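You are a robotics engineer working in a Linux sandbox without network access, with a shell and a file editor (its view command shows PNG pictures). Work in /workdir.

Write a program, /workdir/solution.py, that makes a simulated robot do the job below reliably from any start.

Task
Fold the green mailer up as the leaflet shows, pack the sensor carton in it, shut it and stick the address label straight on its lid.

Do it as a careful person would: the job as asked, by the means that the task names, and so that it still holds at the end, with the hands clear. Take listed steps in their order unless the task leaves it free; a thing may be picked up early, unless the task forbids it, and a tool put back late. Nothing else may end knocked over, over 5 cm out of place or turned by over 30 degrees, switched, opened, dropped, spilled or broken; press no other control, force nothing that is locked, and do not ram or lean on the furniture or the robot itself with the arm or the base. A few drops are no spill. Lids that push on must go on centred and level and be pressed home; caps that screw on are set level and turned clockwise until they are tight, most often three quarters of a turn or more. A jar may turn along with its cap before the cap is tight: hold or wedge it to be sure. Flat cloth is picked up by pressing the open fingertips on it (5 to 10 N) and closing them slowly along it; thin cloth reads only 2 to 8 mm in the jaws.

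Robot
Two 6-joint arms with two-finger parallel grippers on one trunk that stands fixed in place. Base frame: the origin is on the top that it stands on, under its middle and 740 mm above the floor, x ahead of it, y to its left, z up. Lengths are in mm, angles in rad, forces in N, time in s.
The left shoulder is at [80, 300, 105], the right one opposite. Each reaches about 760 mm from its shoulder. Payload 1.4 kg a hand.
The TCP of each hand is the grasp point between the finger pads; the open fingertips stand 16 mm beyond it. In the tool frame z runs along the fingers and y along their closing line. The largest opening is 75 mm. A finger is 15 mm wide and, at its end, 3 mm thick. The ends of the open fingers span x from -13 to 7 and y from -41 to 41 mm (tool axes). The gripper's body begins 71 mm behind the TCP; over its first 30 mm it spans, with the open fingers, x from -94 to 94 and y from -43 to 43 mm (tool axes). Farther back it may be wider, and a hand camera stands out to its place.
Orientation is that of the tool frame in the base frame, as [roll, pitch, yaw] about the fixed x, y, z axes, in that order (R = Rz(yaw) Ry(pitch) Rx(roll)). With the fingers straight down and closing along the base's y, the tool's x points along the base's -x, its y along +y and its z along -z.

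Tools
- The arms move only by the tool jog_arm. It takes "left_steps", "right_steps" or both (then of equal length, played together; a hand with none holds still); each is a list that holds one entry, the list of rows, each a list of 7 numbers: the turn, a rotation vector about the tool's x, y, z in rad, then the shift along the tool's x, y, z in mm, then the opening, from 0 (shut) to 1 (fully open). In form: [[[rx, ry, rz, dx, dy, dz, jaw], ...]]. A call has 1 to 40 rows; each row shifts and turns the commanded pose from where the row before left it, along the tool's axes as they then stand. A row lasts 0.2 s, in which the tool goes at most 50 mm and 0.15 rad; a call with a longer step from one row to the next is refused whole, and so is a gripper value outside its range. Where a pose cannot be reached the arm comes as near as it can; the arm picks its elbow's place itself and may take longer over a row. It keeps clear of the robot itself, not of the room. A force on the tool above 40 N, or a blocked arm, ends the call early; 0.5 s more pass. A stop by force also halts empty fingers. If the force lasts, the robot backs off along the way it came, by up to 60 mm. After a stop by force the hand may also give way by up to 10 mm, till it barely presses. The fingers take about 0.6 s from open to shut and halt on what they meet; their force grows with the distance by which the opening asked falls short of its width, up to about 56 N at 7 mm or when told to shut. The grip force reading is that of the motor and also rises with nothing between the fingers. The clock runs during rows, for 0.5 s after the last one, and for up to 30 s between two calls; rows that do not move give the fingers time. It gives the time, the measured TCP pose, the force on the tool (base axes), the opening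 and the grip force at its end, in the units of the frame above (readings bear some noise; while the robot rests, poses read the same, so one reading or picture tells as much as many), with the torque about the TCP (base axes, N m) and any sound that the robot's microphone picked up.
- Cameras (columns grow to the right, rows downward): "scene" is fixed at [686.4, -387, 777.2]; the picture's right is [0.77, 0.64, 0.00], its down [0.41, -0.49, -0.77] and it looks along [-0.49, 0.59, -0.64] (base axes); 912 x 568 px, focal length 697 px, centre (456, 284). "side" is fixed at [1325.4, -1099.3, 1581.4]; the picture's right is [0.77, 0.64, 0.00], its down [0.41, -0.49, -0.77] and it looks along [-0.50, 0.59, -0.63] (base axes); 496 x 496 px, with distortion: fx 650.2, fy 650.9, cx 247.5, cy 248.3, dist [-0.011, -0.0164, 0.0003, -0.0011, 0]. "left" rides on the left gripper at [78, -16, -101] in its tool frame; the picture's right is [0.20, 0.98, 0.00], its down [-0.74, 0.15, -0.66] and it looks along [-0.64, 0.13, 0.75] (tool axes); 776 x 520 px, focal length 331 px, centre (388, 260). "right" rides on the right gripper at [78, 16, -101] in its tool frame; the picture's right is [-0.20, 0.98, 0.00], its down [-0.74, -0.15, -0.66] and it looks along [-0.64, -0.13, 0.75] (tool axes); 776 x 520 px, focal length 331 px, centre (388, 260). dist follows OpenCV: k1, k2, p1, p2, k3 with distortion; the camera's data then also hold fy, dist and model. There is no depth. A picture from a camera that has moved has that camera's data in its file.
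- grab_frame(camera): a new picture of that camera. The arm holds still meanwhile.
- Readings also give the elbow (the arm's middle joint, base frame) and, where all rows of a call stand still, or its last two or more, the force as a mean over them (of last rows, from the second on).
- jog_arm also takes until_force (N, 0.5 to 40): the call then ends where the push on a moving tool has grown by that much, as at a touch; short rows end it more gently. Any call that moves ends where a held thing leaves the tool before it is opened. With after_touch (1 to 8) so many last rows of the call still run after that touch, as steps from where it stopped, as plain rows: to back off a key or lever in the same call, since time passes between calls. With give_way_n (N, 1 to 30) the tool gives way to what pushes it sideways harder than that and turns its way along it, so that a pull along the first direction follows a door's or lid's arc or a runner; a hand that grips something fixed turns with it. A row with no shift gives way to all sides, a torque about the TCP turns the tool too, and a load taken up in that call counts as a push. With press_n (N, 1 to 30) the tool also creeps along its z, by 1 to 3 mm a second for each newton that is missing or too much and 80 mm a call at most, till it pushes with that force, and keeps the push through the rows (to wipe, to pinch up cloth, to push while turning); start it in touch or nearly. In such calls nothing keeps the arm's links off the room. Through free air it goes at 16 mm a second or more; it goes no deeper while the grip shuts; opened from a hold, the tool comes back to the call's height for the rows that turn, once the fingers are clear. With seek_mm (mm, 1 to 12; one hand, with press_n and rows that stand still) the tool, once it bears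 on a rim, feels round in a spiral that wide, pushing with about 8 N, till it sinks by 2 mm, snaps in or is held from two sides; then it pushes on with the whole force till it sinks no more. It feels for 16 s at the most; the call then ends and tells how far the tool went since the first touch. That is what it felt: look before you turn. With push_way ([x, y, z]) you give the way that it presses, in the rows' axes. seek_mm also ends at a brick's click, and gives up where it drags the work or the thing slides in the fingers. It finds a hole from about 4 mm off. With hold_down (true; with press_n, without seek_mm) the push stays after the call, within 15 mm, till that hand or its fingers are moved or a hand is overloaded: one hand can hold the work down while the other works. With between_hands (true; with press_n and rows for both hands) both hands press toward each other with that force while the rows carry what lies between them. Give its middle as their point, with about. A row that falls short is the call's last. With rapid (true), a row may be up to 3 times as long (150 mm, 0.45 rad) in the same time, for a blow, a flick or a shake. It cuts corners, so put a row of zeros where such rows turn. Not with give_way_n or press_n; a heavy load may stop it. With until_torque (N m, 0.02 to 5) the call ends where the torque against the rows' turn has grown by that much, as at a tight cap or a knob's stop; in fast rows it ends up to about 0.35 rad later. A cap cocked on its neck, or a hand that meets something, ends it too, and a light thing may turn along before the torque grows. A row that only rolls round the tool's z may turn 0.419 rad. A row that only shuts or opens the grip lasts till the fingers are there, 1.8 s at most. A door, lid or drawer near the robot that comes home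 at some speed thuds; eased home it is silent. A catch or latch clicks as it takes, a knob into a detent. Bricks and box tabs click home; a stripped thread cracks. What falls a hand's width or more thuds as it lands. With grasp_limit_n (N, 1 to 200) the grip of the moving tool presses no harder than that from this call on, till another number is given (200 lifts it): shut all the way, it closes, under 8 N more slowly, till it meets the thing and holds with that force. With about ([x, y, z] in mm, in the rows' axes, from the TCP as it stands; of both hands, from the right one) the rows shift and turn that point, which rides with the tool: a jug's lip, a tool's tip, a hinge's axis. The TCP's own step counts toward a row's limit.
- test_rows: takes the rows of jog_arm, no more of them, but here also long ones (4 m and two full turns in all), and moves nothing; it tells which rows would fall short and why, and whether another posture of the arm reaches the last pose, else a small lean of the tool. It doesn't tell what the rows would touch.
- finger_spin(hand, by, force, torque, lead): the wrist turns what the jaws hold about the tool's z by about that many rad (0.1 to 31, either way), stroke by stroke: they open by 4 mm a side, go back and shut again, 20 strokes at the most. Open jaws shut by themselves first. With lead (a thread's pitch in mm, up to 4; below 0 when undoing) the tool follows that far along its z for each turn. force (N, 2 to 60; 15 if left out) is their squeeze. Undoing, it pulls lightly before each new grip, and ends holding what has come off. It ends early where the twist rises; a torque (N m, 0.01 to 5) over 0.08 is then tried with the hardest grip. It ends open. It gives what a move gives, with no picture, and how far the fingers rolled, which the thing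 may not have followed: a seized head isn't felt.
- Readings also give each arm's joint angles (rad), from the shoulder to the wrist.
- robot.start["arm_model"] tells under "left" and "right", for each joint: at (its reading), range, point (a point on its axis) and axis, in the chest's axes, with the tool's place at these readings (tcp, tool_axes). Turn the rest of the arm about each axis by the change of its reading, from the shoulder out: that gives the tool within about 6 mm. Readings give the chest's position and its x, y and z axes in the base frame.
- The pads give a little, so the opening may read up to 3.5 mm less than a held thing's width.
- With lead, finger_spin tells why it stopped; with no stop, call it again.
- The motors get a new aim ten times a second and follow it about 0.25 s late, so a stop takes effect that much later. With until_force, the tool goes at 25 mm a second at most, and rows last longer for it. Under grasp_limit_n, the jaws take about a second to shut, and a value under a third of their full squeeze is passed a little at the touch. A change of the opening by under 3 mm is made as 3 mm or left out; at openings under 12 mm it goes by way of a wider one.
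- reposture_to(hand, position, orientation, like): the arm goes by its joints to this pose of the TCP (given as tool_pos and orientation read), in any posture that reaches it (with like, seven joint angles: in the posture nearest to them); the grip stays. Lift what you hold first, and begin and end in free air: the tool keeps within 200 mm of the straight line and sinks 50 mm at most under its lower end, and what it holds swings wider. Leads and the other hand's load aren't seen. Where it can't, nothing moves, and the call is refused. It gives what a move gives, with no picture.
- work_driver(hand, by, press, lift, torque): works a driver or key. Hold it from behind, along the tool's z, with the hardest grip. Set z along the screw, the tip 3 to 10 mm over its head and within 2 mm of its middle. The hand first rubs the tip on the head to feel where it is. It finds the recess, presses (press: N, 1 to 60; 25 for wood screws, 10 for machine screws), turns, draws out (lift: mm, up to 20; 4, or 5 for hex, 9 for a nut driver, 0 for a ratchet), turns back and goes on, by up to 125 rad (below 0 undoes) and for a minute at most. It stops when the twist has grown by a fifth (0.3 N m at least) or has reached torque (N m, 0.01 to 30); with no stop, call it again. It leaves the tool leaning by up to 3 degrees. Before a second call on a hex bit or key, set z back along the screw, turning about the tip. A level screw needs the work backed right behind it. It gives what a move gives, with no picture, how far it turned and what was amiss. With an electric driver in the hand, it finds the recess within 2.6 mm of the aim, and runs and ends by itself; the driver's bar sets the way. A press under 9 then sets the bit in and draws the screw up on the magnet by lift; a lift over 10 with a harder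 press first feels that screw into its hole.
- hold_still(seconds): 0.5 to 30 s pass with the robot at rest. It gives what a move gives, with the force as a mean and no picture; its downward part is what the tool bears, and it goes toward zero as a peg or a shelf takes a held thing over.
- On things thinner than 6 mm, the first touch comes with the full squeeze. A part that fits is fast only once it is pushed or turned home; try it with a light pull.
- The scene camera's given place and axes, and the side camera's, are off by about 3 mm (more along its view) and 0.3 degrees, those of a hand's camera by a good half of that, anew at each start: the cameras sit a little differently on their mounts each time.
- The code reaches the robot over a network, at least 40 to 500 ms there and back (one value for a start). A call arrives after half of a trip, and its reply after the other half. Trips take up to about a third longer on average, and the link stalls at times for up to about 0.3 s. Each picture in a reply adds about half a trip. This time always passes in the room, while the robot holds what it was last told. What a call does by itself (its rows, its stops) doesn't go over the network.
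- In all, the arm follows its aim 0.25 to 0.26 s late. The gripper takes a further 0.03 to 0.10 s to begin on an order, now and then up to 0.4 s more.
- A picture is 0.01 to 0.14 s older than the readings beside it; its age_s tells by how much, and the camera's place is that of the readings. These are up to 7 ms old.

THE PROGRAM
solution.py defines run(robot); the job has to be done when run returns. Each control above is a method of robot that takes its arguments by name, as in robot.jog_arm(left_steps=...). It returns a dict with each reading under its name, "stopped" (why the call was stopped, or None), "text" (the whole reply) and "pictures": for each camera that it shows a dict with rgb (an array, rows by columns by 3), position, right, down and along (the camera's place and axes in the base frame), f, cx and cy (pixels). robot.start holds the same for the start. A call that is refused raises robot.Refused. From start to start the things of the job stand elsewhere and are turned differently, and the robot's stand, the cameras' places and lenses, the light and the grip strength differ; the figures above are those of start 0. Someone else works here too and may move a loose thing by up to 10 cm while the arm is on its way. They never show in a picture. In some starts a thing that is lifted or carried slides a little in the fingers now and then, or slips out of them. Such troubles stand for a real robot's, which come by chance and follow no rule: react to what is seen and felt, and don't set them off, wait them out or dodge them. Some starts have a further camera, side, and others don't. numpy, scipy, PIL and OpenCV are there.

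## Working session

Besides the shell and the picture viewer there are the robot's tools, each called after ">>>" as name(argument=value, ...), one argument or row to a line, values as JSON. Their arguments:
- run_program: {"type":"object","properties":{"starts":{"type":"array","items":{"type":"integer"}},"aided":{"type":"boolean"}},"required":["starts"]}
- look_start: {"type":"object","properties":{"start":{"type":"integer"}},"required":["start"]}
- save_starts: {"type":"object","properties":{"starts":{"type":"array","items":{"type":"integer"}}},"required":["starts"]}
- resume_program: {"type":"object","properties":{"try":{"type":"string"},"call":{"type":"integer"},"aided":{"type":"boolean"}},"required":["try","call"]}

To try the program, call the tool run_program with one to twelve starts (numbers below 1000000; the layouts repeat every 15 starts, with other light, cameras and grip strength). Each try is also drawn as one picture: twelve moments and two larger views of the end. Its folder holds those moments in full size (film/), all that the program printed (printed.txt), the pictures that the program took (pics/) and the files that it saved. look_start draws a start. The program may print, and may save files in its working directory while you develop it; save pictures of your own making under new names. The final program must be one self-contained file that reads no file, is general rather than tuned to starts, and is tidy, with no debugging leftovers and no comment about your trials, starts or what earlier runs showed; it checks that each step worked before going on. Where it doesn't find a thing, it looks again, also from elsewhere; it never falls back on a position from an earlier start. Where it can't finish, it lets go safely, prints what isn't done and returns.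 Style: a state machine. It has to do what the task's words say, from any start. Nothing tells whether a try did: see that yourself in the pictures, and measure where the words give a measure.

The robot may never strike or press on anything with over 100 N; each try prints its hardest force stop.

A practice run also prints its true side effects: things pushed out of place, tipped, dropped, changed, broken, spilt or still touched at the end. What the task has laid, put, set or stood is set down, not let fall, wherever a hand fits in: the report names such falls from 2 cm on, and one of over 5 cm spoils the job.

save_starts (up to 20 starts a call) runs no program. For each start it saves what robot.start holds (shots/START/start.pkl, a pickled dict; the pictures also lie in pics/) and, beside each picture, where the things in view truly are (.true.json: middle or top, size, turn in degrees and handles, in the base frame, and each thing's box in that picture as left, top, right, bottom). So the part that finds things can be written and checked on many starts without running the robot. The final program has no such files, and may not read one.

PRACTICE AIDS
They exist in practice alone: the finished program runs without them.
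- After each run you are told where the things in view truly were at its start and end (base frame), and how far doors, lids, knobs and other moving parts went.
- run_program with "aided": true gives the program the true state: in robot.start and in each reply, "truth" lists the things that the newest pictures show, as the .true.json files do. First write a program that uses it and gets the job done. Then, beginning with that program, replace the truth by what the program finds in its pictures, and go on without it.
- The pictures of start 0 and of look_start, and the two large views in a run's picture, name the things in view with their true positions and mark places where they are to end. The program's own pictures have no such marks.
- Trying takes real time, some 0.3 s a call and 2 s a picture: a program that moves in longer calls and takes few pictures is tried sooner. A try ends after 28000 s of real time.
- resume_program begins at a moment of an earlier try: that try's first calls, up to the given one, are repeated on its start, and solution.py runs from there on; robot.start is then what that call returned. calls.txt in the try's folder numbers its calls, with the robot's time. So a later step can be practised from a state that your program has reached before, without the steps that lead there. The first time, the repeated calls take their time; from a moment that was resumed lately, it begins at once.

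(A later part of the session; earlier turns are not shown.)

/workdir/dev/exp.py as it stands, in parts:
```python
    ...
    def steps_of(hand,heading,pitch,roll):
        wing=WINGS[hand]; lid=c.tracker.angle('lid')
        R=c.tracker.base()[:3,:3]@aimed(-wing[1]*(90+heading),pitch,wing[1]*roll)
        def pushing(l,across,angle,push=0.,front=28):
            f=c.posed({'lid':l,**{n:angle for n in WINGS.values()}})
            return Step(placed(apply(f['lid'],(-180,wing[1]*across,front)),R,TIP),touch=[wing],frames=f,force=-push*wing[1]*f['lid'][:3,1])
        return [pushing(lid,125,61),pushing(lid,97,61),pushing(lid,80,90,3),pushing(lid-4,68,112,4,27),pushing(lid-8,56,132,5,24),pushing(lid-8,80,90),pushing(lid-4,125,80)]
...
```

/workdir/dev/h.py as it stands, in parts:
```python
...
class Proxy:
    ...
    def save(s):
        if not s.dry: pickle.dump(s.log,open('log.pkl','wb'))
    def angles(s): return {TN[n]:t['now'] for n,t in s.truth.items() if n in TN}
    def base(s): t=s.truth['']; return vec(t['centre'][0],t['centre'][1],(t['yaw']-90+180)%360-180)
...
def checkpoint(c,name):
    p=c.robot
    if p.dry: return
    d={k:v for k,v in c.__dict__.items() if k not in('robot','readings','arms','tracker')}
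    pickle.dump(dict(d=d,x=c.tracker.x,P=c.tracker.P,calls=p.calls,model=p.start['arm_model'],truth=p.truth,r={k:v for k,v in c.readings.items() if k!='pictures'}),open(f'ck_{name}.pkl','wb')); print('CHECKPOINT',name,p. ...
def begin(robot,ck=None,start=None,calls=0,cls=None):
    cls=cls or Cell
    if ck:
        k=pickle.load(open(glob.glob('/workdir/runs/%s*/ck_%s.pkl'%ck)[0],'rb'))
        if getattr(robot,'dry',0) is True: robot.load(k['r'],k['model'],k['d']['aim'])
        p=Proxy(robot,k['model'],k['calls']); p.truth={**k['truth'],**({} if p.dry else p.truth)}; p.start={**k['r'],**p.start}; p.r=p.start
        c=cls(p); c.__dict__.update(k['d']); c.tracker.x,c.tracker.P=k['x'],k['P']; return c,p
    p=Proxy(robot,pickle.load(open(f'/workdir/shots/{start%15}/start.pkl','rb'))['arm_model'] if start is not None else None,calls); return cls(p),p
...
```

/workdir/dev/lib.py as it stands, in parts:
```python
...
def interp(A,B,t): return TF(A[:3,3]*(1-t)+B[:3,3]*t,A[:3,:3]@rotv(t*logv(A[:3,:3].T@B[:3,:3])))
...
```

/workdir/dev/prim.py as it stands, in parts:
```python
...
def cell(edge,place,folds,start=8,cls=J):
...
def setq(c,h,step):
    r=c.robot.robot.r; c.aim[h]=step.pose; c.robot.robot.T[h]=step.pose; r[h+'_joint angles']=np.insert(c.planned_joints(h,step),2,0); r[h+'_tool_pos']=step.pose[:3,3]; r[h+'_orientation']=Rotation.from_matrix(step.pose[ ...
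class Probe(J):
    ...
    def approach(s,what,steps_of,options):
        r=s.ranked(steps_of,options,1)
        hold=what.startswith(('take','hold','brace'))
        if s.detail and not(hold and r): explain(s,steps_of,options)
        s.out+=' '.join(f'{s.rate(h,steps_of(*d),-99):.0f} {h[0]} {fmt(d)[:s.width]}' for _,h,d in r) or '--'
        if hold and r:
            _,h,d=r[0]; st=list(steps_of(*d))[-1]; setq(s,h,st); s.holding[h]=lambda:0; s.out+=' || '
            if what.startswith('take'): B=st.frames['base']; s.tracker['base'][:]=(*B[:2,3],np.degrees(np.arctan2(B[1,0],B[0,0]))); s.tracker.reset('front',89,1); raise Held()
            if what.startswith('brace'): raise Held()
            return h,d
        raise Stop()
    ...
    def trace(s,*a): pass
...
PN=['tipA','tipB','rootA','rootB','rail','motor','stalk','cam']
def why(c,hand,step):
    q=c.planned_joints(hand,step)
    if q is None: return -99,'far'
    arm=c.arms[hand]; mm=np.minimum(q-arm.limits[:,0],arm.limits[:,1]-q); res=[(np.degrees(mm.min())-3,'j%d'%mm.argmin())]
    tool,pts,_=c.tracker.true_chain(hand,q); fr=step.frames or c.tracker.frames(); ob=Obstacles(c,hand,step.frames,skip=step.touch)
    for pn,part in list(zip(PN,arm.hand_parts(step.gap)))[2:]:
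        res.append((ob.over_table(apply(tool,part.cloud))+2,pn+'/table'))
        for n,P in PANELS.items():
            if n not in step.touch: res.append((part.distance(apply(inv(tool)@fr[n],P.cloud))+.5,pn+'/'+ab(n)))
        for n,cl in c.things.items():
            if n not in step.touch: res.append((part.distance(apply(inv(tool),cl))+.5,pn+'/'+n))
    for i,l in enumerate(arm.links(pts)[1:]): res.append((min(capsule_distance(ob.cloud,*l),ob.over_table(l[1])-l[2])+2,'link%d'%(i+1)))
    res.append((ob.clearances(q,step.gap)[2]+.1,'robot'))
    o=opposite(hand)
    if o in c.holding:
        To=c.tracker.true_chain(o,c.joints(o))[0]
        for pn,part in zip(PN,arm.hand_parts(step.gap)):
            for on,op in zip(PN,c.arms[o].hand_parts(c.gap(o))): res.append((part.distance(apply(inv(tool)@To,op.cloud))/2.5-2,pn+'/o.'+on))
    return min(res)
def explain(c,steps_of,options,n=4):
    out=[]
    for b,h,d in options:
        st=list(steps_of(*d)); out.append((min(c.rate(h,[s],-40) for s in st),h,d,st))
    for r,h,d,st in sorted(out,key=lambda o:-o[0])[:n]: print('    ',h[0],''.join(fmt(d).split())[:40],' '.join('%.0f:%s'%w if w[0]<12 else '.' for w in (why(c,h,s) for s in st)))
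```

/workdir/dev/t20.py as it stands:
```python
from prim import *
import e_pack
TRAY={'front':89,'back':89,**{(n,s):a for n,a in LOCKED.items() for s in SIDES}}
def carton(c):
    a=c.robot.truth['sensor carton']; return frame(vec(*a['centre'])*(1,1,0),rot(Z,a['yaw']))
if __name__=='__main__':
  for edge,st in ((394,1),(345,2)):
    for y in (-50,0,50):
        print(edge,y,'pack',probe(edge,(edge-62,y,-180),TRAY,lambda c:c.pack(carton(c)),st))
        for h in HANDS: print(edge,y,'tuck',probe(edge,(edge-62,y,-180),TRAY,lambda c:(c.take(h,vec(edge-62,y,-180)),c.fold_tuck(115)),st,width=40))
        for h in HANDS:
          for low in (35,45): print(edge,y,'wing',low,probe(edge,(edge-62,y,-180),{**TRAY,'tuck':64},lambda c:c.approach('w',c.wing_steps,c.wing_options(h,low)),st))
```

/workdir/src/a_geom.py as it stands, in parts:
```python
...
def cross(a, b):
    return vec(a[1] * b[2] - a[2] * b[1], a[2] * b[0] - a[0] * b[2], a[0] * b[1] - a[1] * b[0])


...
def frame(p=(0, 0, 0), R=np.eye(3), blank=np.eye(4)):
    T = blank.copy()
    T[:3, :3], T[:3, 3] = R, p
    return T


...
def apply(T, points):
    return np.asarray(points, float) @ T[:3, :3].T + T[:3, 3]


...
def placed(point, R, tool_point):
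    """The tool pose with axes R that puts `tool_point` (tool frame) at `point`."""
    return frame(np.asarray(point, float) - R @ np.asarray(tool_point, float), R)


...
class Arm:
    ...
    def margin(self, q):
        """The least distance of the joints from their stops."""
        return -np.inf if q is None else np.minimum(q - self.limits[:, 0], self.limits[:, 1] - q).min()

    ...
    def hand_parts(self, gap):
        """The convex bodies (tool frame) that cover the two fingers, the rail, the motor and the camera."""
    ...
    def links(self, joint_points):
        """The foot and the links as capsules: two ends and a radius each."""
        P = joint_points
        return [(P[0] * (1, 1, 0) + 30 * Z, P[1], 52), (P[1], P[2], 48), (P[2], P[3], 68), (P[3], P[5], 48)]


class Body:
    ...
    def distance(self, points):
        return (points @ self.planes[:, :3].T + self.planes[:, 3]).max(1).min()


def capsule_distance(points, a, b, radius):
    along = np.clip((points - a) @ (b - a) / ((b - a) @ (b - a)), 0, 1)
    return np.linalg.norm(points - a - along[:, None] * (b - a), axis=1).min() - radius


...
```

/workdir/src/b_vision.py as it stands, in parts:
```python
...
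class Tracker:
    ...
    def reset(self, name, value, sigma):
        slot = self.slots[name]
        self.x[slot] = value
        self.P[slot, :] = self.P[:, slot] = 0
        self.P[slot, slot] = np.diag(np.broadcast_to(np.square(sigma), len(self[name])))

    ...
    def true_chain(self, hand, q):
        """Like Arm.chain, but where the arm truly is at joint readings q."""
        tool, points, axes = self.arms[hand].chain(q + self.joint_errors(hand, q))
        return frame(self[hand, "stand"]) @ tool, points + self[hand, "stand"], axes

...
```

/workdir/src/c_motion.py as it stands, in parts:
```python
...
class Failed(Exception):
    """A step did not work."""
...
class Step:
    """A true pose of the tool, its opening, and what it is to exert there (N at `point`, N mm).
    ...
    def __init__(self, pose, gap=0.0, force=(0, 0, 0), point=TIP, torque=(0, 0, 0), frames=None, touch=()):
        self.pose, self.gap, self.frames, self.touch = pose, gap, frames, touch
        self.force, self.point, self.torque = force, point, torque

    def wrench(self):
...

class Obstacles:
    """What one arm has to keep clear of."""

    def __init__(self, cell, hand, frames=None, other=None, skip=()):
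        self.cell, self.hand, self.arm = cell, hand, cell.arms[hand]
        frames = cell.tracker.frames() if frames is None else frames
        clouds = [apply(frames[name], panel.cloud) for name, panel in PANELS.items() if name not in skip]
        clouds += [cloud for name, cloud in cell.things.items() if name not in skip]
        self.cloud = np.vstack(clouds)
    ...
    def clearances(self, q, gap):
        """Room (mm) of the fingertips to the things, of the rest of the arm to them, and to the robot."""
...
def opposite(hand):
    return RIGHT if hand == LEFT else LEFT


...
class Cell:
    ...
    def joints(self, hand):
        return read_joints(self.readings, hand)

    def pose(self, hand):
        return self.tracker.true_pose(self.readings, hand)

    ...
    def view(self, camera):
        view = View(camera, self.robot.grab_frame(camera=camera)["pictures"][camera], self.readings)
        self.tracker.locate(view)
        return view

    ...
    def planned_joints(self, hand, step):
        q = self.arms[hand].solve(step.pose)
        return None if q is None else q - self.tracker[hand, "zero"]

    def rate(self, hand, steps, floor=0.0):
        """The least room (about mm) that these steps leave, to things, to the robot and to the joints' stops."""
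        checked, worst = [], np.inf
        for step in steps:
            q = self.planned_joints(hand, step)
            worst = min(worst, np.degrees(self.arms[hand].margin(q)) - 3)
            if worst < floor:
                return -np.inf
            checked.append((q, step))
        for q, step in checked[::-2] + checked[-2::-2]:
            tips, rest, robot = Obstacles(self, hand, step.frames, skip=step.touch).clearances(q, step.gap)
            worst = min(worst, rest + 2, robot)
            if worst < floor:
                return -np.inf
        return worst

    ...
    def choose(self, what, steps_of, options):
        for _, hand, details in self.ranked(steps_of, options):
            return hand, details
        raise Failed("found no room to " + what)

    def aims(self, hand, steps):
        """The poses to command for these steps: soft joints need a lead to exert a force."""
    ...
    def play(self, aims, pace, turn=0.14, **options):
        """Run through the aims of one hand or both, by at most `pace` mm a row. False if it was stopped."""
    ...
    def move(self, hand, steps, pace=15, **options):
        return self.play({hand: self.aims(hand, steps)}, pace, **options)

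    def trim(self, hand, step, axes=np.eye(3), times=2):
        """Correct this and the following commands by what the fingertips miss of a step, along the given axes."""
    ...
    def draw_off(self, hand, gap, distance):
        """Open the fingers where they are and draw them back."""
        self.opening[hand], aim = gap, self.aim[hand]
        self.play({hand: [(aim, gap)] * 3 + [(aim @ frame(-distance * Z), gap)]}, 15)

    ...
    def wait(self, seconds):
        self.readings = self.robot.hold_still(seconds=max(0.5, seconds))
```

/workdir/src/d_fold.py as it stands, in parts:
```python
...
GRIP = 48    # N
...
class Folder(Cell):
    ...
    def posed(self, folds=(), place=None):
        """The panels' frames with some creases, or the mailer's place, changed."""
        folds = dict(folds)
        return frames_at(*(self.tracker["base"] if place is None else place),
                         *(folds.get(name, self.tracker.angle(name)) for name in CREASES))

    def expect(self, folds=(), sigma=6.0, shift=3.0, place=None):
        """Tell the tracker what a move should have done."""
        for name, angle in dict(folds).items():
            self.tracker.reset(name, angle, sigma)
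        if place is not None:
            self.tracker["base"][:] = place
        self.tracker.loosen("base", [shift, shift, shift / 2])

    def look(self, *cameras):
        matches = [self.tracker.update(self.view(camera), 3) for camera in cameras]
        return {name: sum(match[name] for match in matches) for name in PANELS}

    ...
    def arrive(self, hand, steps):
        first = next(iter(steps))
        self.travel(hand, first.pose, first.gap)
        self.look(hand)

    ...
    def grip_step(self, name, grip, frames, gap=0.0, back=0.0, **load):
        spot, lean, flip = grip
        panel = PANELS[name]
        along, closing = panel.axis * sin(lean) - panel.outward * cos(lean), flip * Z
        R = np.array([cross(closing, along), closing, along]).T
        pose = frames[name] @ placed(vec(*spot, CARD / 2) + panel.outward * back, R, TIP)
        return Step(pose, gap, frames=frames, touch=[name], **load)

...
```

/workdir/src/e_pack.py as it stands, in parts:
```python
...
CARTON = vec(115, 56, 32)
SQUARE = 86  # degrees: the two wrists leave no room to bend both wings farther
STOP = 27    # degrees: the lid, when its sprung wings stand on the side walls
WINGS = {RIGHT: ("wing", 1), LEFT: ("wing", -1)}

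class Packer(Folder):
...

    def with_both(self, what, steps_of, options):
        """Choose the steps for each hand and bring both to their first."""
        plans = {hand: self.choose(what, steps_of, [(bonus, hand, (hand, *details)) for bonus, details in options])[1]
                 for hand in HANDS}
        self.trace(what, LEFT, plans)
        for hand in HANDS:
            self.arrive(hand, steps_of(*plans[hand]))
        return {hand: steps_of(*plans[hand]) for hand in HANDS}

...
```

```bash
cd /workdir; cp src/e_pack.py dev/old_e_pack_squeeze.txt; python3 - <<'E'
s=open('src/e_pack.py').read()
head=s[:s.index("    def with_both(")]
head=head.replace('''SQUARE = 86  # degrees: the two wrists leave no room to bend both wings farther
STOP = 27    # degrees: the lid, when its sprung wings stand on the side walls
''','''STOP = 27     # degrees: the lid, when a half-bent wing stands on its side wall
FOLDED = 150  # degrees: the tuck flap, pinched onto the lid
''')
body='''    # The flaps of the lid spring back too far to enter by themselves. The first hand bends its wing far over,
    # so that it stays nearly square. The second leans the lid on its own half-bent wing while the first folds
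    # the tuck flap onto the lid; then it bends that wing square, and both lead the lid down.

    def wing_step(self, hand, lean, folds, place=None, gap=0.0, back=0.0, push=0.0):
        wing, frames = WINGS[hand], self.posed(folds, place)
        step = self.grip_step(wing, ((-188, wing[1] * 108), wing[1] * lean, wing[1]), frames, gap, force=-push * Z)
        step.pose = step.pose @ frame(-back * Z)
        step.point = apply(inv(step.pose), apply(frames["lid"], (-188, wing[1] * 77, 0)))
        return step

    def wing_stages(self, first, lean, shift, turn):
        """Steps for both hands; the mailer is swung aside while the first wing is bent farthest."""
        second, side = opposite(first), WINGS[first][1]
        rests = [self.tracker.angle(WINGS[hand]) for hand in (first, second)]

        def stage(angles, aside=0.0, gap=0.0, back=0.0):
            folds = {"lid": 0, "tuck": -8, WINGS[first]: angles[0], WINGS[second]: angles[1]}
            place = self.tracker["base"] + side * aside * vec(0, -shift, turn)
            return paired({hand: self.wing_step(hand, leaning, folds, place, gap, back)
                           for hand, leaning in ((first, lean), (second, LEAN))})

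        low = max(10, rests[1])
        return [stage(rests, 0, 24, 40), stage(rests, 0, 24), stage(rests),
                *(stage((max(angle, rests[0]), low), aside)
                  for angle, aside in ((30, 0), (60, 0.1), (86, 0.4), (112, 0.7), (136, 1))),
                stage((112, low + 10), 0.7), stage((88, 50), 0.3), stage((78, 86)), stage((78, 66)), stage((78, 48))]

    def together(self, stages, pace, **options):
        if not self.play({hand: self.aims(hand, [stage[hand] for stage in stages]) for hand in HANDS}, pace, **options):
            raise Failed("the hands were stopped at the lid")
        self.trace("together", LEFT); self.trace("", RIGHT)

    def crease_wings(self, first):
        """Ends with the second hand still gripping its wing."""
        options = [(lean / 5 - turn / 5 - shift / 20, None, (first, lean, shift, turn))
                   for lean, shift, turn in product((24, 30, 36), (25, 55), (12, 24))]
        _, details = self.choose("crease the wings", self.wing_stages, options)
        self.trace("wings", None, details)
        for hand in HANDS:
            self.arrive(hand, [self.wing_stages(*details)[0][hand]])
        stages = self.wing_stages(*details)
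        self.together(stages[:2], 12)
        self.together(stages[2:3], 12, grasp_limit_n=GRIP)
        self.together(stages[3:8], 12)
        self.view("scene")
        self.wait(5)
        self.together(stages[8:11], 12)
        self.wait(3)
        self.together(stages[11:], 12)
        self.draw_off(first, 20, 45)
        self.expect({"lid": 0, "tuck": 0, WINGS[first]: 78, WINGS[opposite(first)]: 48}, 5, 5)

    def lean_lid(self, hand):
        self.move(hand, [self.wing_step(hand, LEAN, {"lid": lid, WINGS[hand]: 47}, push=8)
                         for lid in (0, 10, 20, STOP + 2)], 8)
        self.trace("leans", hand)
        self.expect({"lid": STOP}, 3, 4)
        self.holding[hand] = self.aim[hand], 20
        self.look("scene", opposite(hand))

    def straddle(self, aim, folds, reach, gap, push=0.0, down=0.0, tilt=None):
        """One fingertip is on the tuck flap, `reach` from its crease, and pushes it; the other is over the lid."""
        side, across, lean, flip = aim
        frames, slope = self.posed(folds), folds["lid"] + folds["tuck"]
        tilt = max(0, slope - folds["tuck"] / 2 - 92) if tilt is None else tilt
        R = self.tracker.base()[:3, :3] @ rot(Y, tilt)
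        along, closing = R @ vec(0, -side * sin(lean), -cos(lean)), R @ (flip * X)
        front = TIP + flip * Y * (gap / 2 + np.interp(slope - tilt, (60, 120), (3, 0)))
        point = apply(frames["tuck"], (-225 - reach, side * across, 0)) + R @ Z * 6 * sin(lean)
        return Step(placed(point, np.array([cross(closing, along), closing, along]).T, front), gap,
                    push * frames["tuck"][:3, 2] - down * Z, front, frames=frames, touch=["lid", "tuck"])

    def pushing_tuck(self, aim, angle, push=0.0):
        return self.straddle(aim, {"lid": self.tracker.angle("lid"), "tuck": angle},
                             np.interp(angle, (0, 90), (41, 37)), np.interp(angle, (70, 105), (56, 50)), push)

    def pinching_tuck(self, aim, folds, down):
        return self.straddle(aim, folds, 35, 70 * cos(folds["tuck"] / 2) + 4, down=down)

    def tuck_steps(self, *aim):
        rest, lid = self.tracker.angle("tuck"), self.tracker.angle("lid")
        steps = [self.pushing_tuck(aim, angle) for angle in (rest - 30, *np.linspace(rest, 105, 4))]
        steps[0].frames = self.posed()
        return steps + [self.pinching_tuck(aim, {"lid": lid, "tuck": angle}, 2) for angle in (125, FOLDED)]

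    def fold_tuck(self, hand):
        """The fingertip follows the flap round, pushing the harder the less it gives; then the fingers pinch it."""
        options = [(-lean / 10 + across / 10, hand, (WINGS[hand][1], across, lean, flip))
                   for across, lean, flip in product((0, 12, 25), (30, 40, 50), SIDES)]
        _, aim = self.approach("fold the tuck flap", self.tuck_steps, options)
        steps = self.tuck_steps(*aim)
        self.trim(hand, steps[0])
        crease = frame((225, 0, -CARD / 2)) @ inv(self.posed()["lid"])
        angle, push = self.tracker.angle("tuck"), 2.0
        for _ in range(24):
            step = self.pushing_tuck(aim, angle + 12, push)
            self.move(hand, [step], 8, grasp_limit_n=GRIP)
            along, _, out = apply(crease @ self.pose(hand), step.point)
            gained = np.degrees(np.arctan2(out, -along)) + 5 - angle
            angle += max(0, gained)
            push = np.clip(push + (11 - gained) / 8, 1, 12)
            self.trace("tuck %.0f r %.0f f %.1f" % (angle, np.hypot(along, out), push), hand)
            if angle > 102:
                break
        else:
            raise Failed("the tuck flap did not give")
        steps[-2].force = step.force / 2
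        self.move(hand, steps[-2:], 8)
        self.trace("pinched", hand)
        self.expect({"tuck": FOLDED}, 6, 2)
        return aim

    def lowering_stages(self, first, aim):
        second = opposite(first)

        def stage(lid, wing, down, push=0.0, gap=0.0, back=0.0):
            folds = {"lid": lid, "tuck": FOLDED, WINGS[second]: wing}
            return paired({first: self.pinching_tuck(aim, folds, down),
                           second: self.wing_step(second, LEAN, folds, None, gap, back, push)})

        return [stage(STOP, 47, 1, 2), stage(14, 50, 1), stage(14, 70, 1), stage(14, 91, 1), stage(24, 91, 3, 1),
                stage(33, 91, 5, 2), stage(42, 90, 5, 2), *(stage(42, 90, 5, 0, 16, back) for back in (0, 0, 0, 50))]

    def shutting_steps(self, aim):
        """The flap is let out behind the front wall, and the fingertip on the lid presses it home."""
        steps = [self.pinching_tuck(aim, {"lid": lid, "tuck": tuck}, 4)
                 for lid, tuck in ((50, FOLDED), (58, 145), (66, 135), (70, 125))]
        flip, last = aim[3], steps[-1]
        spot = apply(inv(last.frames["lid"]) @ last.pose, TIP - flip * Y * last.gap / 2) * (1, 1, 0)
        for lid, gap, tilt, down in ((73, 54, 28, 4), (80, 62, 20, 5), (91, 66, 15, 8)):
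            step = self.straddle(aim, {"lid": lid, "tuck": 180 - lid}, 0, gap, down=down, tilt=tilt)
            step.point = TIP - flip * Y * gap / 2
            step.pose = placed(apply(step.frames["lid"], spot) + 6 * sin(aim[2]) * Z, step.pose[:3, :3], step.point)
            steps.append(step)
        return steps + [Step(frame(45 * Z) @ steps[-1].pose, 66, frames=steps[-1].frames)]

    def shut_lid(self, first, aim):
        stages = self.lowering_stages(first, aim)
        del self.holding[opposite(first)]
        for i in range(7):
            self.together(stages[i:i + 1], 8)
        self.view("scene")
        self.together(stages[7:], 10)
        for step in self.shutting_steps(aim)[:-1]:
            self.move(first, [step], 8)
            self.trace("shut", first); self.view("scene")
        self.wait(8)
        self.move(first, self.shutting_steps(aim)[-1:], 8)
        self.trace("off", first)
        self.expect({"lid": 88, "tuck": 92, **{wing: 89 for wing in WINGS.values()}}, 3, 5)
        self.look("scene", *HANDS)
'''
head=head.replace('WINGS = {','LEAN = 48     # degrees between the fingers and the wing that they lead down\nWINGS = {')
open('src/e_pack.py','w').write(head+body)
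s=open('src/c_motion.py').read()
s=s.replace('''        self.force, self.point, self.torque = force, point, torque
''','''        self.force, self.point, self.torque, self.beside = force, point, torque, None
''')
s=s.replace('''class Obstacles:''','''def paired(steps):
    """The steps that the two hands make at the same time."""
    for hand in HANDS:
        steps[hand].beside = steps[opposite(hand)]
    return steps


class Obstacles:''')
s=s.replace('''        checked, worst = [], np.inf
        for step in steps:
            q = self.planned_joints(hand, step)
            worst = min(worst, np.degrees(self.arms[hand].margin(q)) - 3)
            if worst < floor:
                return -np.inf
            checked.append((q, step))
        for q, step in checked[::-2] + checked[-2::-2]:
            tips, rest, robot = Obstacles(self, hand, step.frames, skip=step.touch).clearances(q, step.gap)
''','''        checked, worst = [], np.inf
        for hand, step in product([hand], steps) if hand else (item for pair in steps for item in pair.items()):
            q = self.planned_joints(hand, step)
            worst = min(worst, np.degrees(self.arms[hand].margin(q)) - 3)
            if worst < floor:
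                return -np.inf
            checked.append((hand, q, step))
        for hand, q, step in checked[::-2] + checked[-2::-2]:
            other = step.beside and (self.planned_joints(opposite(hand), step.beside), step.beside.gap)
            tips, rest, robot = Obstacles(self, hand, step.frames, other, step.touch).clearances(q, step.gap)
''')
s=s.replace('''"""The least room (about mm) that these steps leave, to things, to the robot and to the joints' stops."""''','''"""The least room (about mm) that these steps (with no hand named: pairs of steps) leave,
        to things, to the robot and to the joints' stops."""''')
open('src/c_motion.py','w').write(s)
s=open('dev/prim.py').read()
s=s.replace("ob=Obstacles(c,hand,step.frames,skip=step.touch)","o=opposite(hand); oth=step.beside and (c.planned_joints(o,step.beside),step.beside.gap)\n    if oth and oth[0] is None: return -99,'o.far'\n    ob=Obstacles(c,hand,step.frames,oth,step.touch)")
s=s.replace("""    if o in c.holding:
        To=c.tracker.true_chain(o,c.joints(o))[0]""","""    if o in c.holding or oth:
        To=c.tracker.true_chain(o,oth[0] if oth else c.joints(o))[0]""").replace("c.arms[o].hand_parts(c.gap(o))","c.arms[o].hand_parts(oth[1] if oth else c.gap(o))")
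s=s.replace("""        st=list(steps_of(*d)); out.append(""","""        st=list(steps_of(*d))
        if h is None:
            print('   ',d,line(c,st)); continue
        out.append(""")
s+='''
def line(c,st,h=None): return ' '.join('%.0f:%s'%w if w[0]<12 else '.' for w in (why(c,h,s) if h else min((lambda w:(w[0],k[0]+'.'+w[1]))(why(c,k,s[k])) for k in HANDS) for s in st))
'''
open('dev/prim.py','w').write(s)
E
cat > dev/t41.py <<'E'
from t20 import *
from e_pack import *
for x,e in ((332,394),(295,345)):
    c=cell(e,(x,0,-180),TRAY,1,Probe); c.things.pop('carton')
    for lean,shift,turn in product((24,30,36),(25,55),(12,24)): print(x,lean,shift,turn,line(c,c.wing_stages(LEFT,lean,shift,turn)))
    for n,a in {'lid':27,('wing',1):47,('wing',-1):78}.items(): c.tracker.reset(n,a,1)
    setq(c,RIGHT,c.wing_step(RIGHT,48,{}))
    for aim in product((-1,),(0,25),(30,45),SIDES):
        c.holding={RIGHT:0}; a=line(c,c.tuck_steps(*aim),LEFT); c.holding={}
        print(aim,a,'|',line(c,c.lowering_stages(LEFT,aim)),'|',line(c,c.shutting_steps(aim),LEFT))
E
cd dev; time python3 t41.py
```

```text
332 24 25 12 11:r.j3 . . . . . . 4:l.robot 12:r.rail/o.rail . . . .
332 24 25 24 11:r.j3 . . . . . . 5:l.robot 12:r.rail/o.rail . . . .
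332 24 55 12 11:r.j3 . . . . . . 4:l.robot 12:r.rail/o.rail . . . .
332 24 55 24 11:r.j3 . . . . . . 5:l.robot 12:r.rail/o.rail . . . .
332 30 25 12 11:r.j3 . . . . . . 4:l.robot . . . . .
332 30 25 24 11:r.j3 . . . . . . 4:l.robot . . . . .
332 30 55 12 11:r.j3 . . . . . . 4:l.robot . . . . .
332 30 55 24 11:r.j3 . . . . . . 4:l.robot . . . . .
332 36 25 12 11:r.j3 . . . . . . 2:l.rail/TU . . . . .
332 36 25 24 11:r.j3 . . . . . . 2:l.rail/TU . . . . .
332 36 55 12 11:r.j3 . . . . . . 2:l.rail/TU . . . . .
332 36 55 24 11:r.j3 . . . . . . 2:l.rail/TU . . . . .
(-1, 0, 30, 1) -7:j5 -9:j5 -11:j5 -11:j5 -11:j5 -10:j5 -10:j5 | -10:l.j5 -8:l.j5 -8:l.j5 -8:l.j5 -10:l.j5 -10:l.j5 -10:l.j5 -10:l.j5 -10:l.j5 -10:l.j5 -10:l.j5 | -10:j5 -9:j5 -9:j5 -9:j5 -14:j5 -16:j5 -17:j5 -17:j5
(-1, 0, 30, -1) 0:j3 5:j3 10:rootB/o.rootA 4:rootB/o.rootA -1:rootB/o.rootA -0:rootB/o.rootA -2:rootB/o.rootA | -2:r.rootA/o.rootB -3:r.rail/o.rootB -6:l.rail/o.rail -8:l.rail/o.rail -8:l.rail/o.rail -8:l.rail/o.rail -8:l.rail/o.rail -8:l.rail/o.rail -8:l.rail/o.rail -8:l.rail/o.rail -1:l.rail/o.rootA | . . . . . . . .
(-1, 0, 45, 1) -7:j5 -9:j5 -11:j5 -11:j5 -11:j5 -11:j5 -9:j5 | -9:l.j5 -8:l.j5 -8:l.j5 -8:l.j5 -9:l.j5 -8:l.j5 -7:l.j5 -7:l.j5 -7:l.j5 -7:l.j5 -7:l.j5 | -7:rootA/w- -4:rootA/w- -8:rootA/w- -8:rootA/fe- -10:j5 -13:j5 -15:j5 -15:j5
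(-1, 0, 45, -1) . . . . 9:rootB/o.rootA 8:rootB/o.rootA 6:rootB/o.rootA | 1:r.rootA/o.rootB 2:r.rootA/o.rootB -2:l.rootB/o.rail -4:r.rail/o.rootB -4:r.rail/o.rootB -4:r.rail/o.rootB -4:r.rail/o.rootB -4:r.rail/o.rootB -4:r.rail/o.rootB -4:r.rail/o.rootB 1:l.rootB/o.rootA | . . . . . . . .
(-1, 25, 30, 1) -3:j5 -5:j5 -7:j5 -7:j5 -7:j5 -6:j5 -6:j5 | -6:l.j5 -4:l.j5 -4:l.j5 -4:l.j5 -6:l.j5 -7:l.j5 -7:l.j5 -7:l.j5 -7:l.j5 -7:l.j5 -7:l.j5 | -6:j5 -6:j5 -6:j5 -7:j5 -11:j5 -13:j5 -14:j5 -14:j5
(-1, 25, 30, -1) 2:j3 6:j3 . 12:rootB/o.rail 7:rootB/o.rootA 5:rootB/o.rootA 3:rootB/o.rootA | 1:r.rootA/o.rootB 1:r.rootA/o.rootB -3:r.rail/o.rootB -6:r.rail/o.rootB -6:r.rail/o.rootB -6:r.rail/o.rootB -6:r.rail/o.rootB -6:r.rail/o.rootB -6:r.rail/o.rootB -6:r.rail/o.rootB 2:r.rail/o.rail | . . . . . . . .
(-1, 25, 45, 1) -3:j5 -4:j5 -6:j5 -6:j5 -6:j5 -6:j5 -6:rootA/w- | -6:l.rootA/w- -7:l.rootA/w- -7:l.rootA/w- -7:l.rootA/w- -6:l.rootA/w- -6:l.rootA/w- -6:l.rootA/w- -6:l.rootA/w- -6:l.rootA/w- -6:l.rootA/w- -6:l.rootA/w- | -6:rootA/w- -7:rootA/w- -4:rootA/w- -5:rootA/o- -6:j5 -9:j5 -10:j5 -10:j5
(-1, 25, 45, -1) . . . . . . . | 8:r.rootA/o.rootB 9:r.rootA/o.rootB 5:r.rail/o.rootB 3:l.rootB/o.rail 3:l.rootB/o.rail 3:l.rootB/o.rail 1:r.j2 1:r.j2 1:r.j2 1:r.j2 5:r.j2 | . . 9:j2 8:j2 . . . .
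295 24 25 12 . . . . 10:l.j2 . . 0:l.j3 12:r.rail/o.rail . . . .
295 24 25 24 . . . . 10:l.j2 . . 5:l.robot 12:r.rail/o.rail . . . .
295 24 55 12 . . . . 10:l.j2 . . 3:l.robot 12:r.rail/o.rail . . . .
295 24 55 24 . . . . 10:l.j2 . . 5:l.robot 12:r.rail/o.rail . . . .
295 30 25 12 . . . . . . . 3:l.robot . . . . .
295 30 25 24 . . . . . . . 4:l.robot . . . . .
295 30 55 12 . . . . . . . 4:l.robot . . . . .
295 30 55 24 . . . . . . . 4:l.robot . . . . .
295 36 25 12 . . . . . . . 2:l.rail/TU . . . . .
295 36 25 24 . . . . . . . 2:l.rail/TU . . . . .
295 36 55 12 . . . . . . . 2:l.rail/TU . . . . .
295 36 55 24 . . . . . . . 2:l.rail/TU . . . . .
(-1, 0, 30, 1) -11:j5 -13:j5 -15:j5 -15:j5 -15:j5 -14:j5 -14:j5 | -14:l.j5 -12:l.j5 -12:l.j5 -12:l.j5 -13:l.j5 -14:l.j5 -15:l.j5 -15:l.j5 -15:l.j5 -15:l.j5 -15:l.j5 | -14:j5 -14:j5 -14:j5 -15:j5 -20:j5 -22:j5 -23:j5 -23:j5
(-1, 0, 30, -1) 7:j3 10:j3 10:rootB/o.rootA 4:rootB/o.rootA -1:rootB/o.rootA -0:rootB/o.rootA -2:rootB/o.rootA | -2:r.rootA/o.rootB -3:r.rail/o.rootB -6:l.rail/o.rail -8:l.rail/o.rail -8:l.rail/o.rail -8:l.rail/o.rail -8:l.rail/o.rail -8:l.rail/o.rail -8:l.rail/o.rail -8:l.rail/o.rail -1:l.rail/o.rootA | . . . . . . . .
(-1, 0, 45, 1) -11:j5 -13:j5 -15:j5 -15:j5 -15:j5 -14:j5 -13:j5 | -13:l.j5 -12:l.j5 -12:l.j5 -12:l.j5 -13:l.j5 -12:l.j5 -11:l.j5 -11:l.j5 -11:l.j5 -11:l.j5 -11:l.j5 | -9:j5 -8:j5 -8:rootA/w- -8:rootA/fe- -15:j5 -18:j5 -20:j5 -20:j5
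(-1, 0, 45, -1) . . . . 9:rootB/o.rootA 8:rootB/o.rootA 6:rootB/o.rootA | 1:r.rootA/o.rootB 2:r.rootA/o.rootB -2:l.rootB/o.rail -4:r.rail/o.rootB -4:r.rail/o.rootB -4:r.rail/o.rootB -4:r.rail/o.rootB -4:r.rail/o.rootB -4:r.rail/o.rootB -4:r.rail/o.rootB 1:l.rootB/o.rootA | . . 9:j2 9:j2 . . . .
(-1, 25, 30, 1) -7:j5 -9:j5 -10:j5 -11:j5 -10:j5 -10:j5 -10:j5 | -10:l.j5 -8:l.j5 -8:l.j5 -8:l.j5 -9:l.j5 -11:l.j5 -11:l.j5 -11:l.j5 -11:l.j5 -11:l.j5 -11:l.j5 | -11:j5 -11:j5 -11:j5 -12:j5 -16:j5 -18:j5 -19:j5 -19:j5
(-1, 25, 30, -1) 7:j3 10:j3 . 12:rootB/o.rail 7:rootB/o.rootA 5:rootB/o.rootA 3:rootB/o.rootA | 1:r.rootA/o.rootB 1:r.rootA/o.rootB -3:r.rail/o.rootB -6:r.rail/o.rootB -6:r.rail/o.rootB -6:r.rail/o.rootB -6:r.rail/o.rootB -6:r.rail/o.rootB -6:r.rail/o.rootB -6:r.rail/o.rootB 2:r.j4 | . . . . . . . .
(-1, 25, 45, 1) -6:j5 -8:j5 -9:j5 -10:j5 -10:j5 -9:j5 -8:j5 | -8:l.j5 -7:l.rootA/w- -7:l.rootA/w- -7:l.rootA/w- -8:l.j5 -8:l.j5 -7:l.j5 -7:l.j5 -7:l.j5 -7:l.j5 -7:l.j5 | -6:rootA/w- -7:rootA/w- -4:rootA/w- -5:j2 -11:j5 -14:j5 -15:j5 -15:j5
(-1, 25, 45, -1) . . . . . . . | 6:r.j2 9:r.rootA/o.rootB 5:r.rail/o.rootB 3:l.rootB/o.rail 3:l.rootB/o.rail 3:l.rootB/o.rail 2:r.cam/table 2:r.cam/table 2:r.cam/table 2:r.cam/table 2:r.j4 | . 10:j2 6:j2 5:j2 11:j2 . . .
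real	0m7.663s
user	0m7.689s
sys	0m0.072s
```

```bash
cd /workdir; python3 - <<'E'
s=open('src/e_pack.py').read()
s=s.replace('''        options = [(-lean / 10 + across / 10, hand, (WINGS[hand][1], across, lean, flip))
                   for across, lean, flip in product((0, 12, 25), (30, 40, 50), SIDES)]
''','''        side = WINGS[hand][1]
        options = [(lean + across, hand, (side, across, lean, side)) for across, lean in product((25, 32), (43, 47))]
''')
open('src/e_pack.py','w').write(s)
E
cat > dev/exp.py <<'E'
from dj import *
from d_fold import *
from e_pack import *
CK=('032_start1','packed')
def go(c,p):
    c.berth=5; c.adrift=set(); c.correction={h:np.zeros(3) for h in HANDS}
    c.crease_wings(LEFT); c.look('scene',LEFT); checkpoint(c,'wings')
    c.lean_lid(RIGHT); checkpoint(c,'leans')
    c.aimed=c.fold_tuck(LEFT); checkpoint(c,'tuck')
    c.shut_lid(LEFT,c.aimed); c.wait(30); c.trace('end'); checkpoint(c,'shut')
def run(robot):
    c,p=begin(robot,ck=CK,cls=J)
    try: go(c,p)
    finally: p.save()
E
cd dev; python3 dry.py 032 2>&1 | cut -c1-150 | tail -42
```

```text
   r [-37.   97.8 133.5] F[-0.  1.  1.] gap 2.4/10 
  leans r [ -4.3  98.2 114.3] F[-0.  1.  1.] gap 2.4/10 
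  fold the tuck flap (-1,32,47,-1) l [-46.5 -31.9 204.4] F[ 0. -1.  0.] gap 56.0/46 
  tuck 12 r 44 f 1.9 l [-18.4 -31.9 196.7] F[ 0. -1.  0.] gap 56.0/46 
  tuck 22 r 43 f 2.0 l [-12.6 -31.9 191. ] F[ 0. -1.  0.] gap 56.0/46 
  tuck 32 r 42 f 2.1 l [ -8.5 -31.9 185. ] F[ 0. -1.  0.] gap 56.0/46 
  tuck 41 r 41 f 2.4 l [ -5.3 -31.9 178.9] F[ 0. -1.  0.] gap 56.0/46 
  tuck 50 r 40 f 2.7 l [ -3.2 -31.9 172.9] F[ 0. -1.  0.] gap 56.0/46 
  tuck 58 r 39 f 3.0 l [ -2.2 -31.9 167.1] F[ 0. -1.  0.] gap 56.0/46 
  tuck 66 r 38 f 3.4 l [ -2.1 -31.9 161.6] F[ 0. -1.  0.] gap 56.0/46 
  tuck 74 r 37 f 3.7 l [ -2.  -31.9 156.4] F[ 0. -1.  0.] gap 54.6/46 
  tuck 82 r 36 f 4.1 l [ -2.6 -31.9 151.4] F[ 0. -1.  0.] gap 53.2/46 
  tuck 91 r 35 f 4.4 l [ -3.8 -31.9 146.7] F[ 0. -1.  0.] gap 51.9/46 
  tuck 99 r 35 f 4.7 l [ -5.9 -31.9 142.1] F[ 0. -1.  0.] gap 50.4/46 
  tuck 109 r 34 f 4.9 l [ -9.4 -31.9 137.7] F[ 0. -1.  0.] gap 50.0/46 
  pinched l [-16.7 -31.9 130.8] F[ 0. -1.  0.] gap 22.1/46 
  together l [-16.7 -31.9 130.8] F[ 0. -1.  0.] gap 22.1/46 
   r [ -6.2  98.2 116.1] F[-0.  1.  1.] gap 2.4/10 
  together l [-33.4 -31.9 138.9] F[ 0. -1.  0.] gap 22.1/46 
   r [-19.1  97.  126.1] F[-0.  1.  1.] gap 2.4/10 
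  together l [-33.4 -31.9 138.9] F[ 0. -1.  0.] gap 22.1/46 
   r [-13.9  87.7 124.9] F[-0.  1.  1.] gap 2.4/10 
  together l [-33.4 -31.9 138.9] F[ 0. -1.  0.] gap 22.1/46 
   r [-12.1  76.5 124.5] F[-0.  1.  1.] gap 2.4/10 
  together l [-20.4 -31.9 132.8] F[ 0. -1.  0.] gap 22.1/46 
   r [ -1.6  76.5 115.5] F[-0.  1.  1.] gap 2.4/10 
  together l [ -9.5 -31.9 126. ] F[ 0. -1.  0.] gap 22.1/46 
   r [  6.4  76.5 106. ] F[-0.  1.  1.] gap 2.4/10 
  together l [  0.3 -32.  117.6] F[ 0. -1.  0.] gap 22.1/46 
   r [12.8 77.  95.4] F[-0.  1.  1.] gap 2.4/10 
  together l [  0.3 -32.  117.6] F[ 0. -1.  0.] gap 22.1/46 
   r [ 62.4  77.  101.9] F[-0.  1.  1.] gap 16.0/10 
  shut l [  7.7 -32.  109. ] F[ 0. -1.  0.] gap 22.1/46 
  shut l [ 15.1 -32.   98.9] F[ 0. -1.  0.] gap 25.0/46 
  shut l [ 22.3 -32.   87.4] F[ 0. -1.  0.] gap 30.8/46 
  shut l [ 26.6 -32.   81.1] F[ 0. -1.  0.] gap 36.3/46 
  shut l [ 39.2 -32.   77.9] F[ 0. -1.  0.] gap 54.0/46 
  shut l [ 47.2 -31.9  70.8] F[ 0. -1.  0.] gap 62.0/46 
  shut l [ 51.8 -31.9  58.1] F[ 0. -1.  0.] gap 66.0/46 
  off l [ 51.8 -31.9 103.1] F[ 0. -1.  0.] gap 66.0/46 
  end 
dry ok, robot s 55.800000000000004 cpu 1.5
```

>>> resume_program(
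  try="032_start1",
  call=296,
  aided=true,
)

```text
start 1: the program crashed; ended at 750 s after 8 calls; force stops 0; side effects: post box right dust is still touched; post box left dust is still touched; picture: runs/049_start1/film.png
truly, at the start (base frame, mm): green mailer middle [199.0, 242.0, 2.0], turned 103.0 degrees; sensor carton middle [136.0, -116.0, 16.0], turned 91.0 degrees; green mailer inside top [195.0, 241.0, 3.0], turned 103.0 degrees; address label middle [124.0, 554.0, 75.0], turned 91.0 degrees; green mailer front wall middle [282.0, 262.0, 2.0], turned to 0.0 degrees (shut 90.0, open 0.0); green mailer right front ear middle [256.0, 368.0, 2.0], turned to -0.0 degrees (shut 90.0, open 0.0); green mailer left front ear middle [307.0, 154.0, 2.0], turned to -0.0 degrees (shut 90.0, open 0.0); green mailer right outer wall middle [172.0, 356.0, 2.0], turned to -0.0 degrees (shut 90.0, open 0.0); green mailer left outer wall middle [226.0, 127.0, 2.0], turned to -0.0 degrees (shut 90.0, open 0.0); green mailer right wall top middle [164.0, 388.0, 2.0], turned to 0.0 degrees (shut 90.0, open 0.0); green mailer left wall top middle [234.0, 96.0, 2.0], turned to 0.0 degrees (shut 90.0, open 0.0); green mailer right inner wall middle [157.0, 418.0, 2.0], turned to 0.0 degrees (shut 90.0, open 0.0); green mailer left inner wall middle [241.0, 65.0, 2.0], turned to 0.0 degrees (shut 90.0, open 0.0); green mailer back wall middle [116.0, 222.0, 2.0], turned to -0.0 degrees (shut 90.0, open 0.0); green mailer right back ear middle [92.0, 329.0, 2.0], turned to 0.0 degrees (shut 90.0, open 0.0); green mailer left back ear middle [143.0, 115.0, 2.0], turned to 0.0 degrees (shut 90.0, open 0.0)
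truly, at the end (base frame, mm): green mailer middle [330.0, 29.0, 2.0], turned -102.0 degrees; sensor carton middle [325.0, 34.0, 19.0], turned 78.0 degrees; green mailer inside top [333.0, 28.0, 3.0], turned -102.0 degrees; address label middle [124.0, 554.0, 75.0], turned 91.0 degrees; green mailer left lid wing middle [384.0, 82.0, 116.0], turned to 130.3 degrees (shut 90.0, open 0.0); green mailer right lid wing middle [363.0, -79.0, 115.0], turned to 8.1 degrees (shut 90.0, open 0.0); green mailer lid middle [386.0, 17.0, 115.0], turned to -1.1 degrees (shut 90.0, open 0.0); green mailer tuck flap middle [389.0, 16.0, 195.0], turned to -0.9 degrees (shut 90.0, open 0.0); green mailer left wall top middle [347.0, 112.0, 60.0], turned to 78.5 degrees (shut 90.0, open 0.0); green mailer right wall top middle [312.0, -55.0, 60.0], turned to 79.9 degrees (shut 90.0, open 0.0); green mailer left inner wall middle [346.0, 108.0, 32.0], turned to 100.7 degrees (shut 90.0, open 0.0); green mailer left back ear middle [378.0, 106.0, 29.0], turned to 89.5 degrees (shut 90.0, open 0.0); green mailer left outer wall middle [348.0, 115.0, 31.0], turned to 89.6 degrees (shut 90.0, open 0.0); green mailer back wall middle [385.0, 17.0, 31.0], turned to 89.7 degrees (shut 90.0, open 0.0); green mailer right back ear middle [343.0, -61.0, 29.0], turned to 89.5 degrees (shut 90.0, open 0.0); green mailer left front ear middle [316.0, 119.0, 30.0], turned to 89.5 degrees (shut 90.0, open 0.0)
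truly, parts that move: green mailer front wall turns from 90 (shut) to 0 (open) degrees: 0 at the start, 0 to 89.1 on the way, 89.1 at the end; green mailer right front ear turns from 90 (shut) to 0 (open) degrees: -0 at the start, -0 to -0 on the way, -0 at the end; green mailer left front ear turns from 90 (shut) to 0 (open) degrees: -0 at the start, -0 to 89.5 on the way, 89.5 at the end; green mailer right outer wall turns from 90 (shut) to 0 (open) degrees: -0 at the start, -0 to 89.6 on the way, 89.6 at the end; green mailer left outer wall turns from 90 (shut) to 0 (open) degrees: -0 at the start, -0 to 89.6 on the way, 89.6 at the end; green mailer right wall top turns from 90 (shut) to 0 (open) degrees: 0 at the start, 0 to 79.9 on the way, 79.9 at the end; green mailer left wall top turns from 90 (shut) to 0 (open) degrees: 0 at the start, 0 to 78.5 on the way, 78.5 at the end; green mailer right inner wall turns from 90 (shut) to 0 (open) degrees: 0 at the start, 0 to 99.3 on the way, 99.3 at the end
  wings ('left',24,25,12)  | [ 328.    5. -179.] 0 c296
   look 0 l [24 39] err [-0.3 -0.8  0.4]
   look 1 r [58 63] err [-0.8  0.7  0. ]
  together l [ -59.6 -108.3  133. ] F[2. 2. 0.] gap 23.9/0  | [ 328.    5. -179.] 0 c302
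   r [-59.  107.7 133.8] F[-0.  0.  0.] gap 23.9/0  | [ 328.    5. -179.] 0 c302
  together l [ -58.4 -108.4  131.4] F[ 0.  0. -0.] gap 1.9/59 w-=3 | [ 327.    5. -179.] 0 c303
   r [-59.4 107.8 134. ] F[ 1. -1.  1.] gap 1.9/59 w-=3 | [ 327.    5. -179.] 0 c303
  TEXT 304 None ['left hand out of reach, approached as far as the arm can: row 17 (row 17: the arm would meet the other arm; short by 3.0 mm and 0.105 rad)']
Traceback (most recent call last):
  File "solution.py", line 3, in run
    def run(robot): exp.run(robot)
                    ~~~~~~~^^^^^^^
  File "/workdir/dev/exp.py", line 13, in run
    try: go(c,p)
         ~~^^^^^
  File "/workdir/dev/exp.py", line 7, in go
    c.crease_wings(LEFT); c.look('scene',LEFT); checkpoint(c,'wings')
    ~~~~~~~~~~~~~~^^^^^^
  File "/workdir/src/e_pack.py", line 94, in crease_wings
    self.together(stages[3:8], 12)
    ~~~~~~~~~~~~~^^^^^^^^^^^^^^^^^
  File "/workdir/src/e_pack.py", line 80, in together
    raise Failed("the hands were stopped at the lid")
c_motion.Failed: the hands were stopped at the lid
```

```bash
cd /workdir/dev; cat > t42.py <<'E'
from t20 import *
from e_pack import *
def pairs(c,st):
    G={}
    for h in HANDS:
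        q=c.planned_joints(h,st[h])
        if q is None: return None
        T,P,_=c.tracker.true_chain(h,q); G[h]=(T,c.arms[h].links(P),np.degrees(c.arms[h].margin(q))-3)
    out=[]
    for h in HANDS:
        T,L,_=G[h]; To,Lo,_=G[opposite(h)]
        for pn,part in zip(PN,c.arms[h].hand_parts(0)):
            pts=apply(T,part.cloud)
            for i,l in enumerate(Lo): out.append((capsule_distance(pts,*l),h[0]+'.'+pn+'/link%d'%i))
            for on,op in zip(PN,c.arms[opposite(h)].hand_parts(0)): out.append((op.distance(apply(inv(To),pts)),h[0]+'.'+pn+'/'+on))
        for j,(a,b,r) in enumerate(L):
            sp=a+(b-a)*np.linspace(0,1,9)[:,None]
            for i,l in enumerate(Lo): out.append((capsule_distance(sp,*l)-r,h[0]+'.link%d/link%d'%(j,i)))
    return sorted(out)[:2],G[LEFT][2],G[RIGHT][2]
if __name__=='__main__':
  for x in (332,):
    c=cell(x+62,(x,0,-180),TRAY,1,Probe); c.things.pop('carton'); res=[]
    for y,yaw,ll,lr,low in product((0,25,55,85),(0,-12,-24,-36),(24,30,36),(30,48),(0,10)):
        folds={'lid':0,'tuck':-8,('wing',-1):136,('wing',1):low}; pl=(x,y,-180+yaw)
        st=paired({LEFT:c.wing_step(LEFT,ll,folds,pl),RIGHT:c.wing_step(RIGHT,lr,folds,pl)}); r=pairs(c,st)
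        if r and min(r[1:])>2: res.append((r[0][0][0],(y,yaw,ll,lr,low),r))
    res.sort(reverse=True)
    for r in [r for r in res if r[1][3]==48][:8]+res[:3]+[r for r in res if r[1]==(25,-12,24,48,10)]: print(r[1],' '.join('%.0f:%s'%a for a in r[2][0]),'%.0f %.0f'%r[2][1:])
E
python3 t42.py
```

```text
(85, -36, 36, 48, 0) 24:l.motor/rootA 26:r.rail/link3 44 39
(55, -36, 36, 48, 0) 24:l.motor/rootA 26:r.rail/link3 41 35
(25, -36, 36, 48, 0) 24:l.motor/rootA 26:r.rail/link3 40 31
(0, -36, 36, 48, 0) 24:l.motor/rootA 26:r.rail/link3 38 29
(85, -24, 36, 48, 0) 24:l.motor/rootA 26:r.rail/link3 37 46
(55, -24, 36, 48, 0) 24:l.motor/rootA 26:r.rail/link3 35 43
(25, -24, 36, 48, 0) 24:l.motor/rootA 26:r.rail/link3 31 40
(0, -24, 36, 48, 0) 24:l.motor/rootA 26:r.rail/link3 26 38
(85, 0, 36, 30, 0) 46:l.motor/rail 47:l.motor/rootA 5 32
(25, -12, 36, 30, 0) 46:l.motor/rail 47:l.motor/rootA 12 34
(55, -12, 36, 30, 0) 46:l.motor/rail 47:l.motor/rootA 18 37
(25, -12, 24, 48, 10) 14:r.rail/link3 18:r.rail/link2 10 44
```

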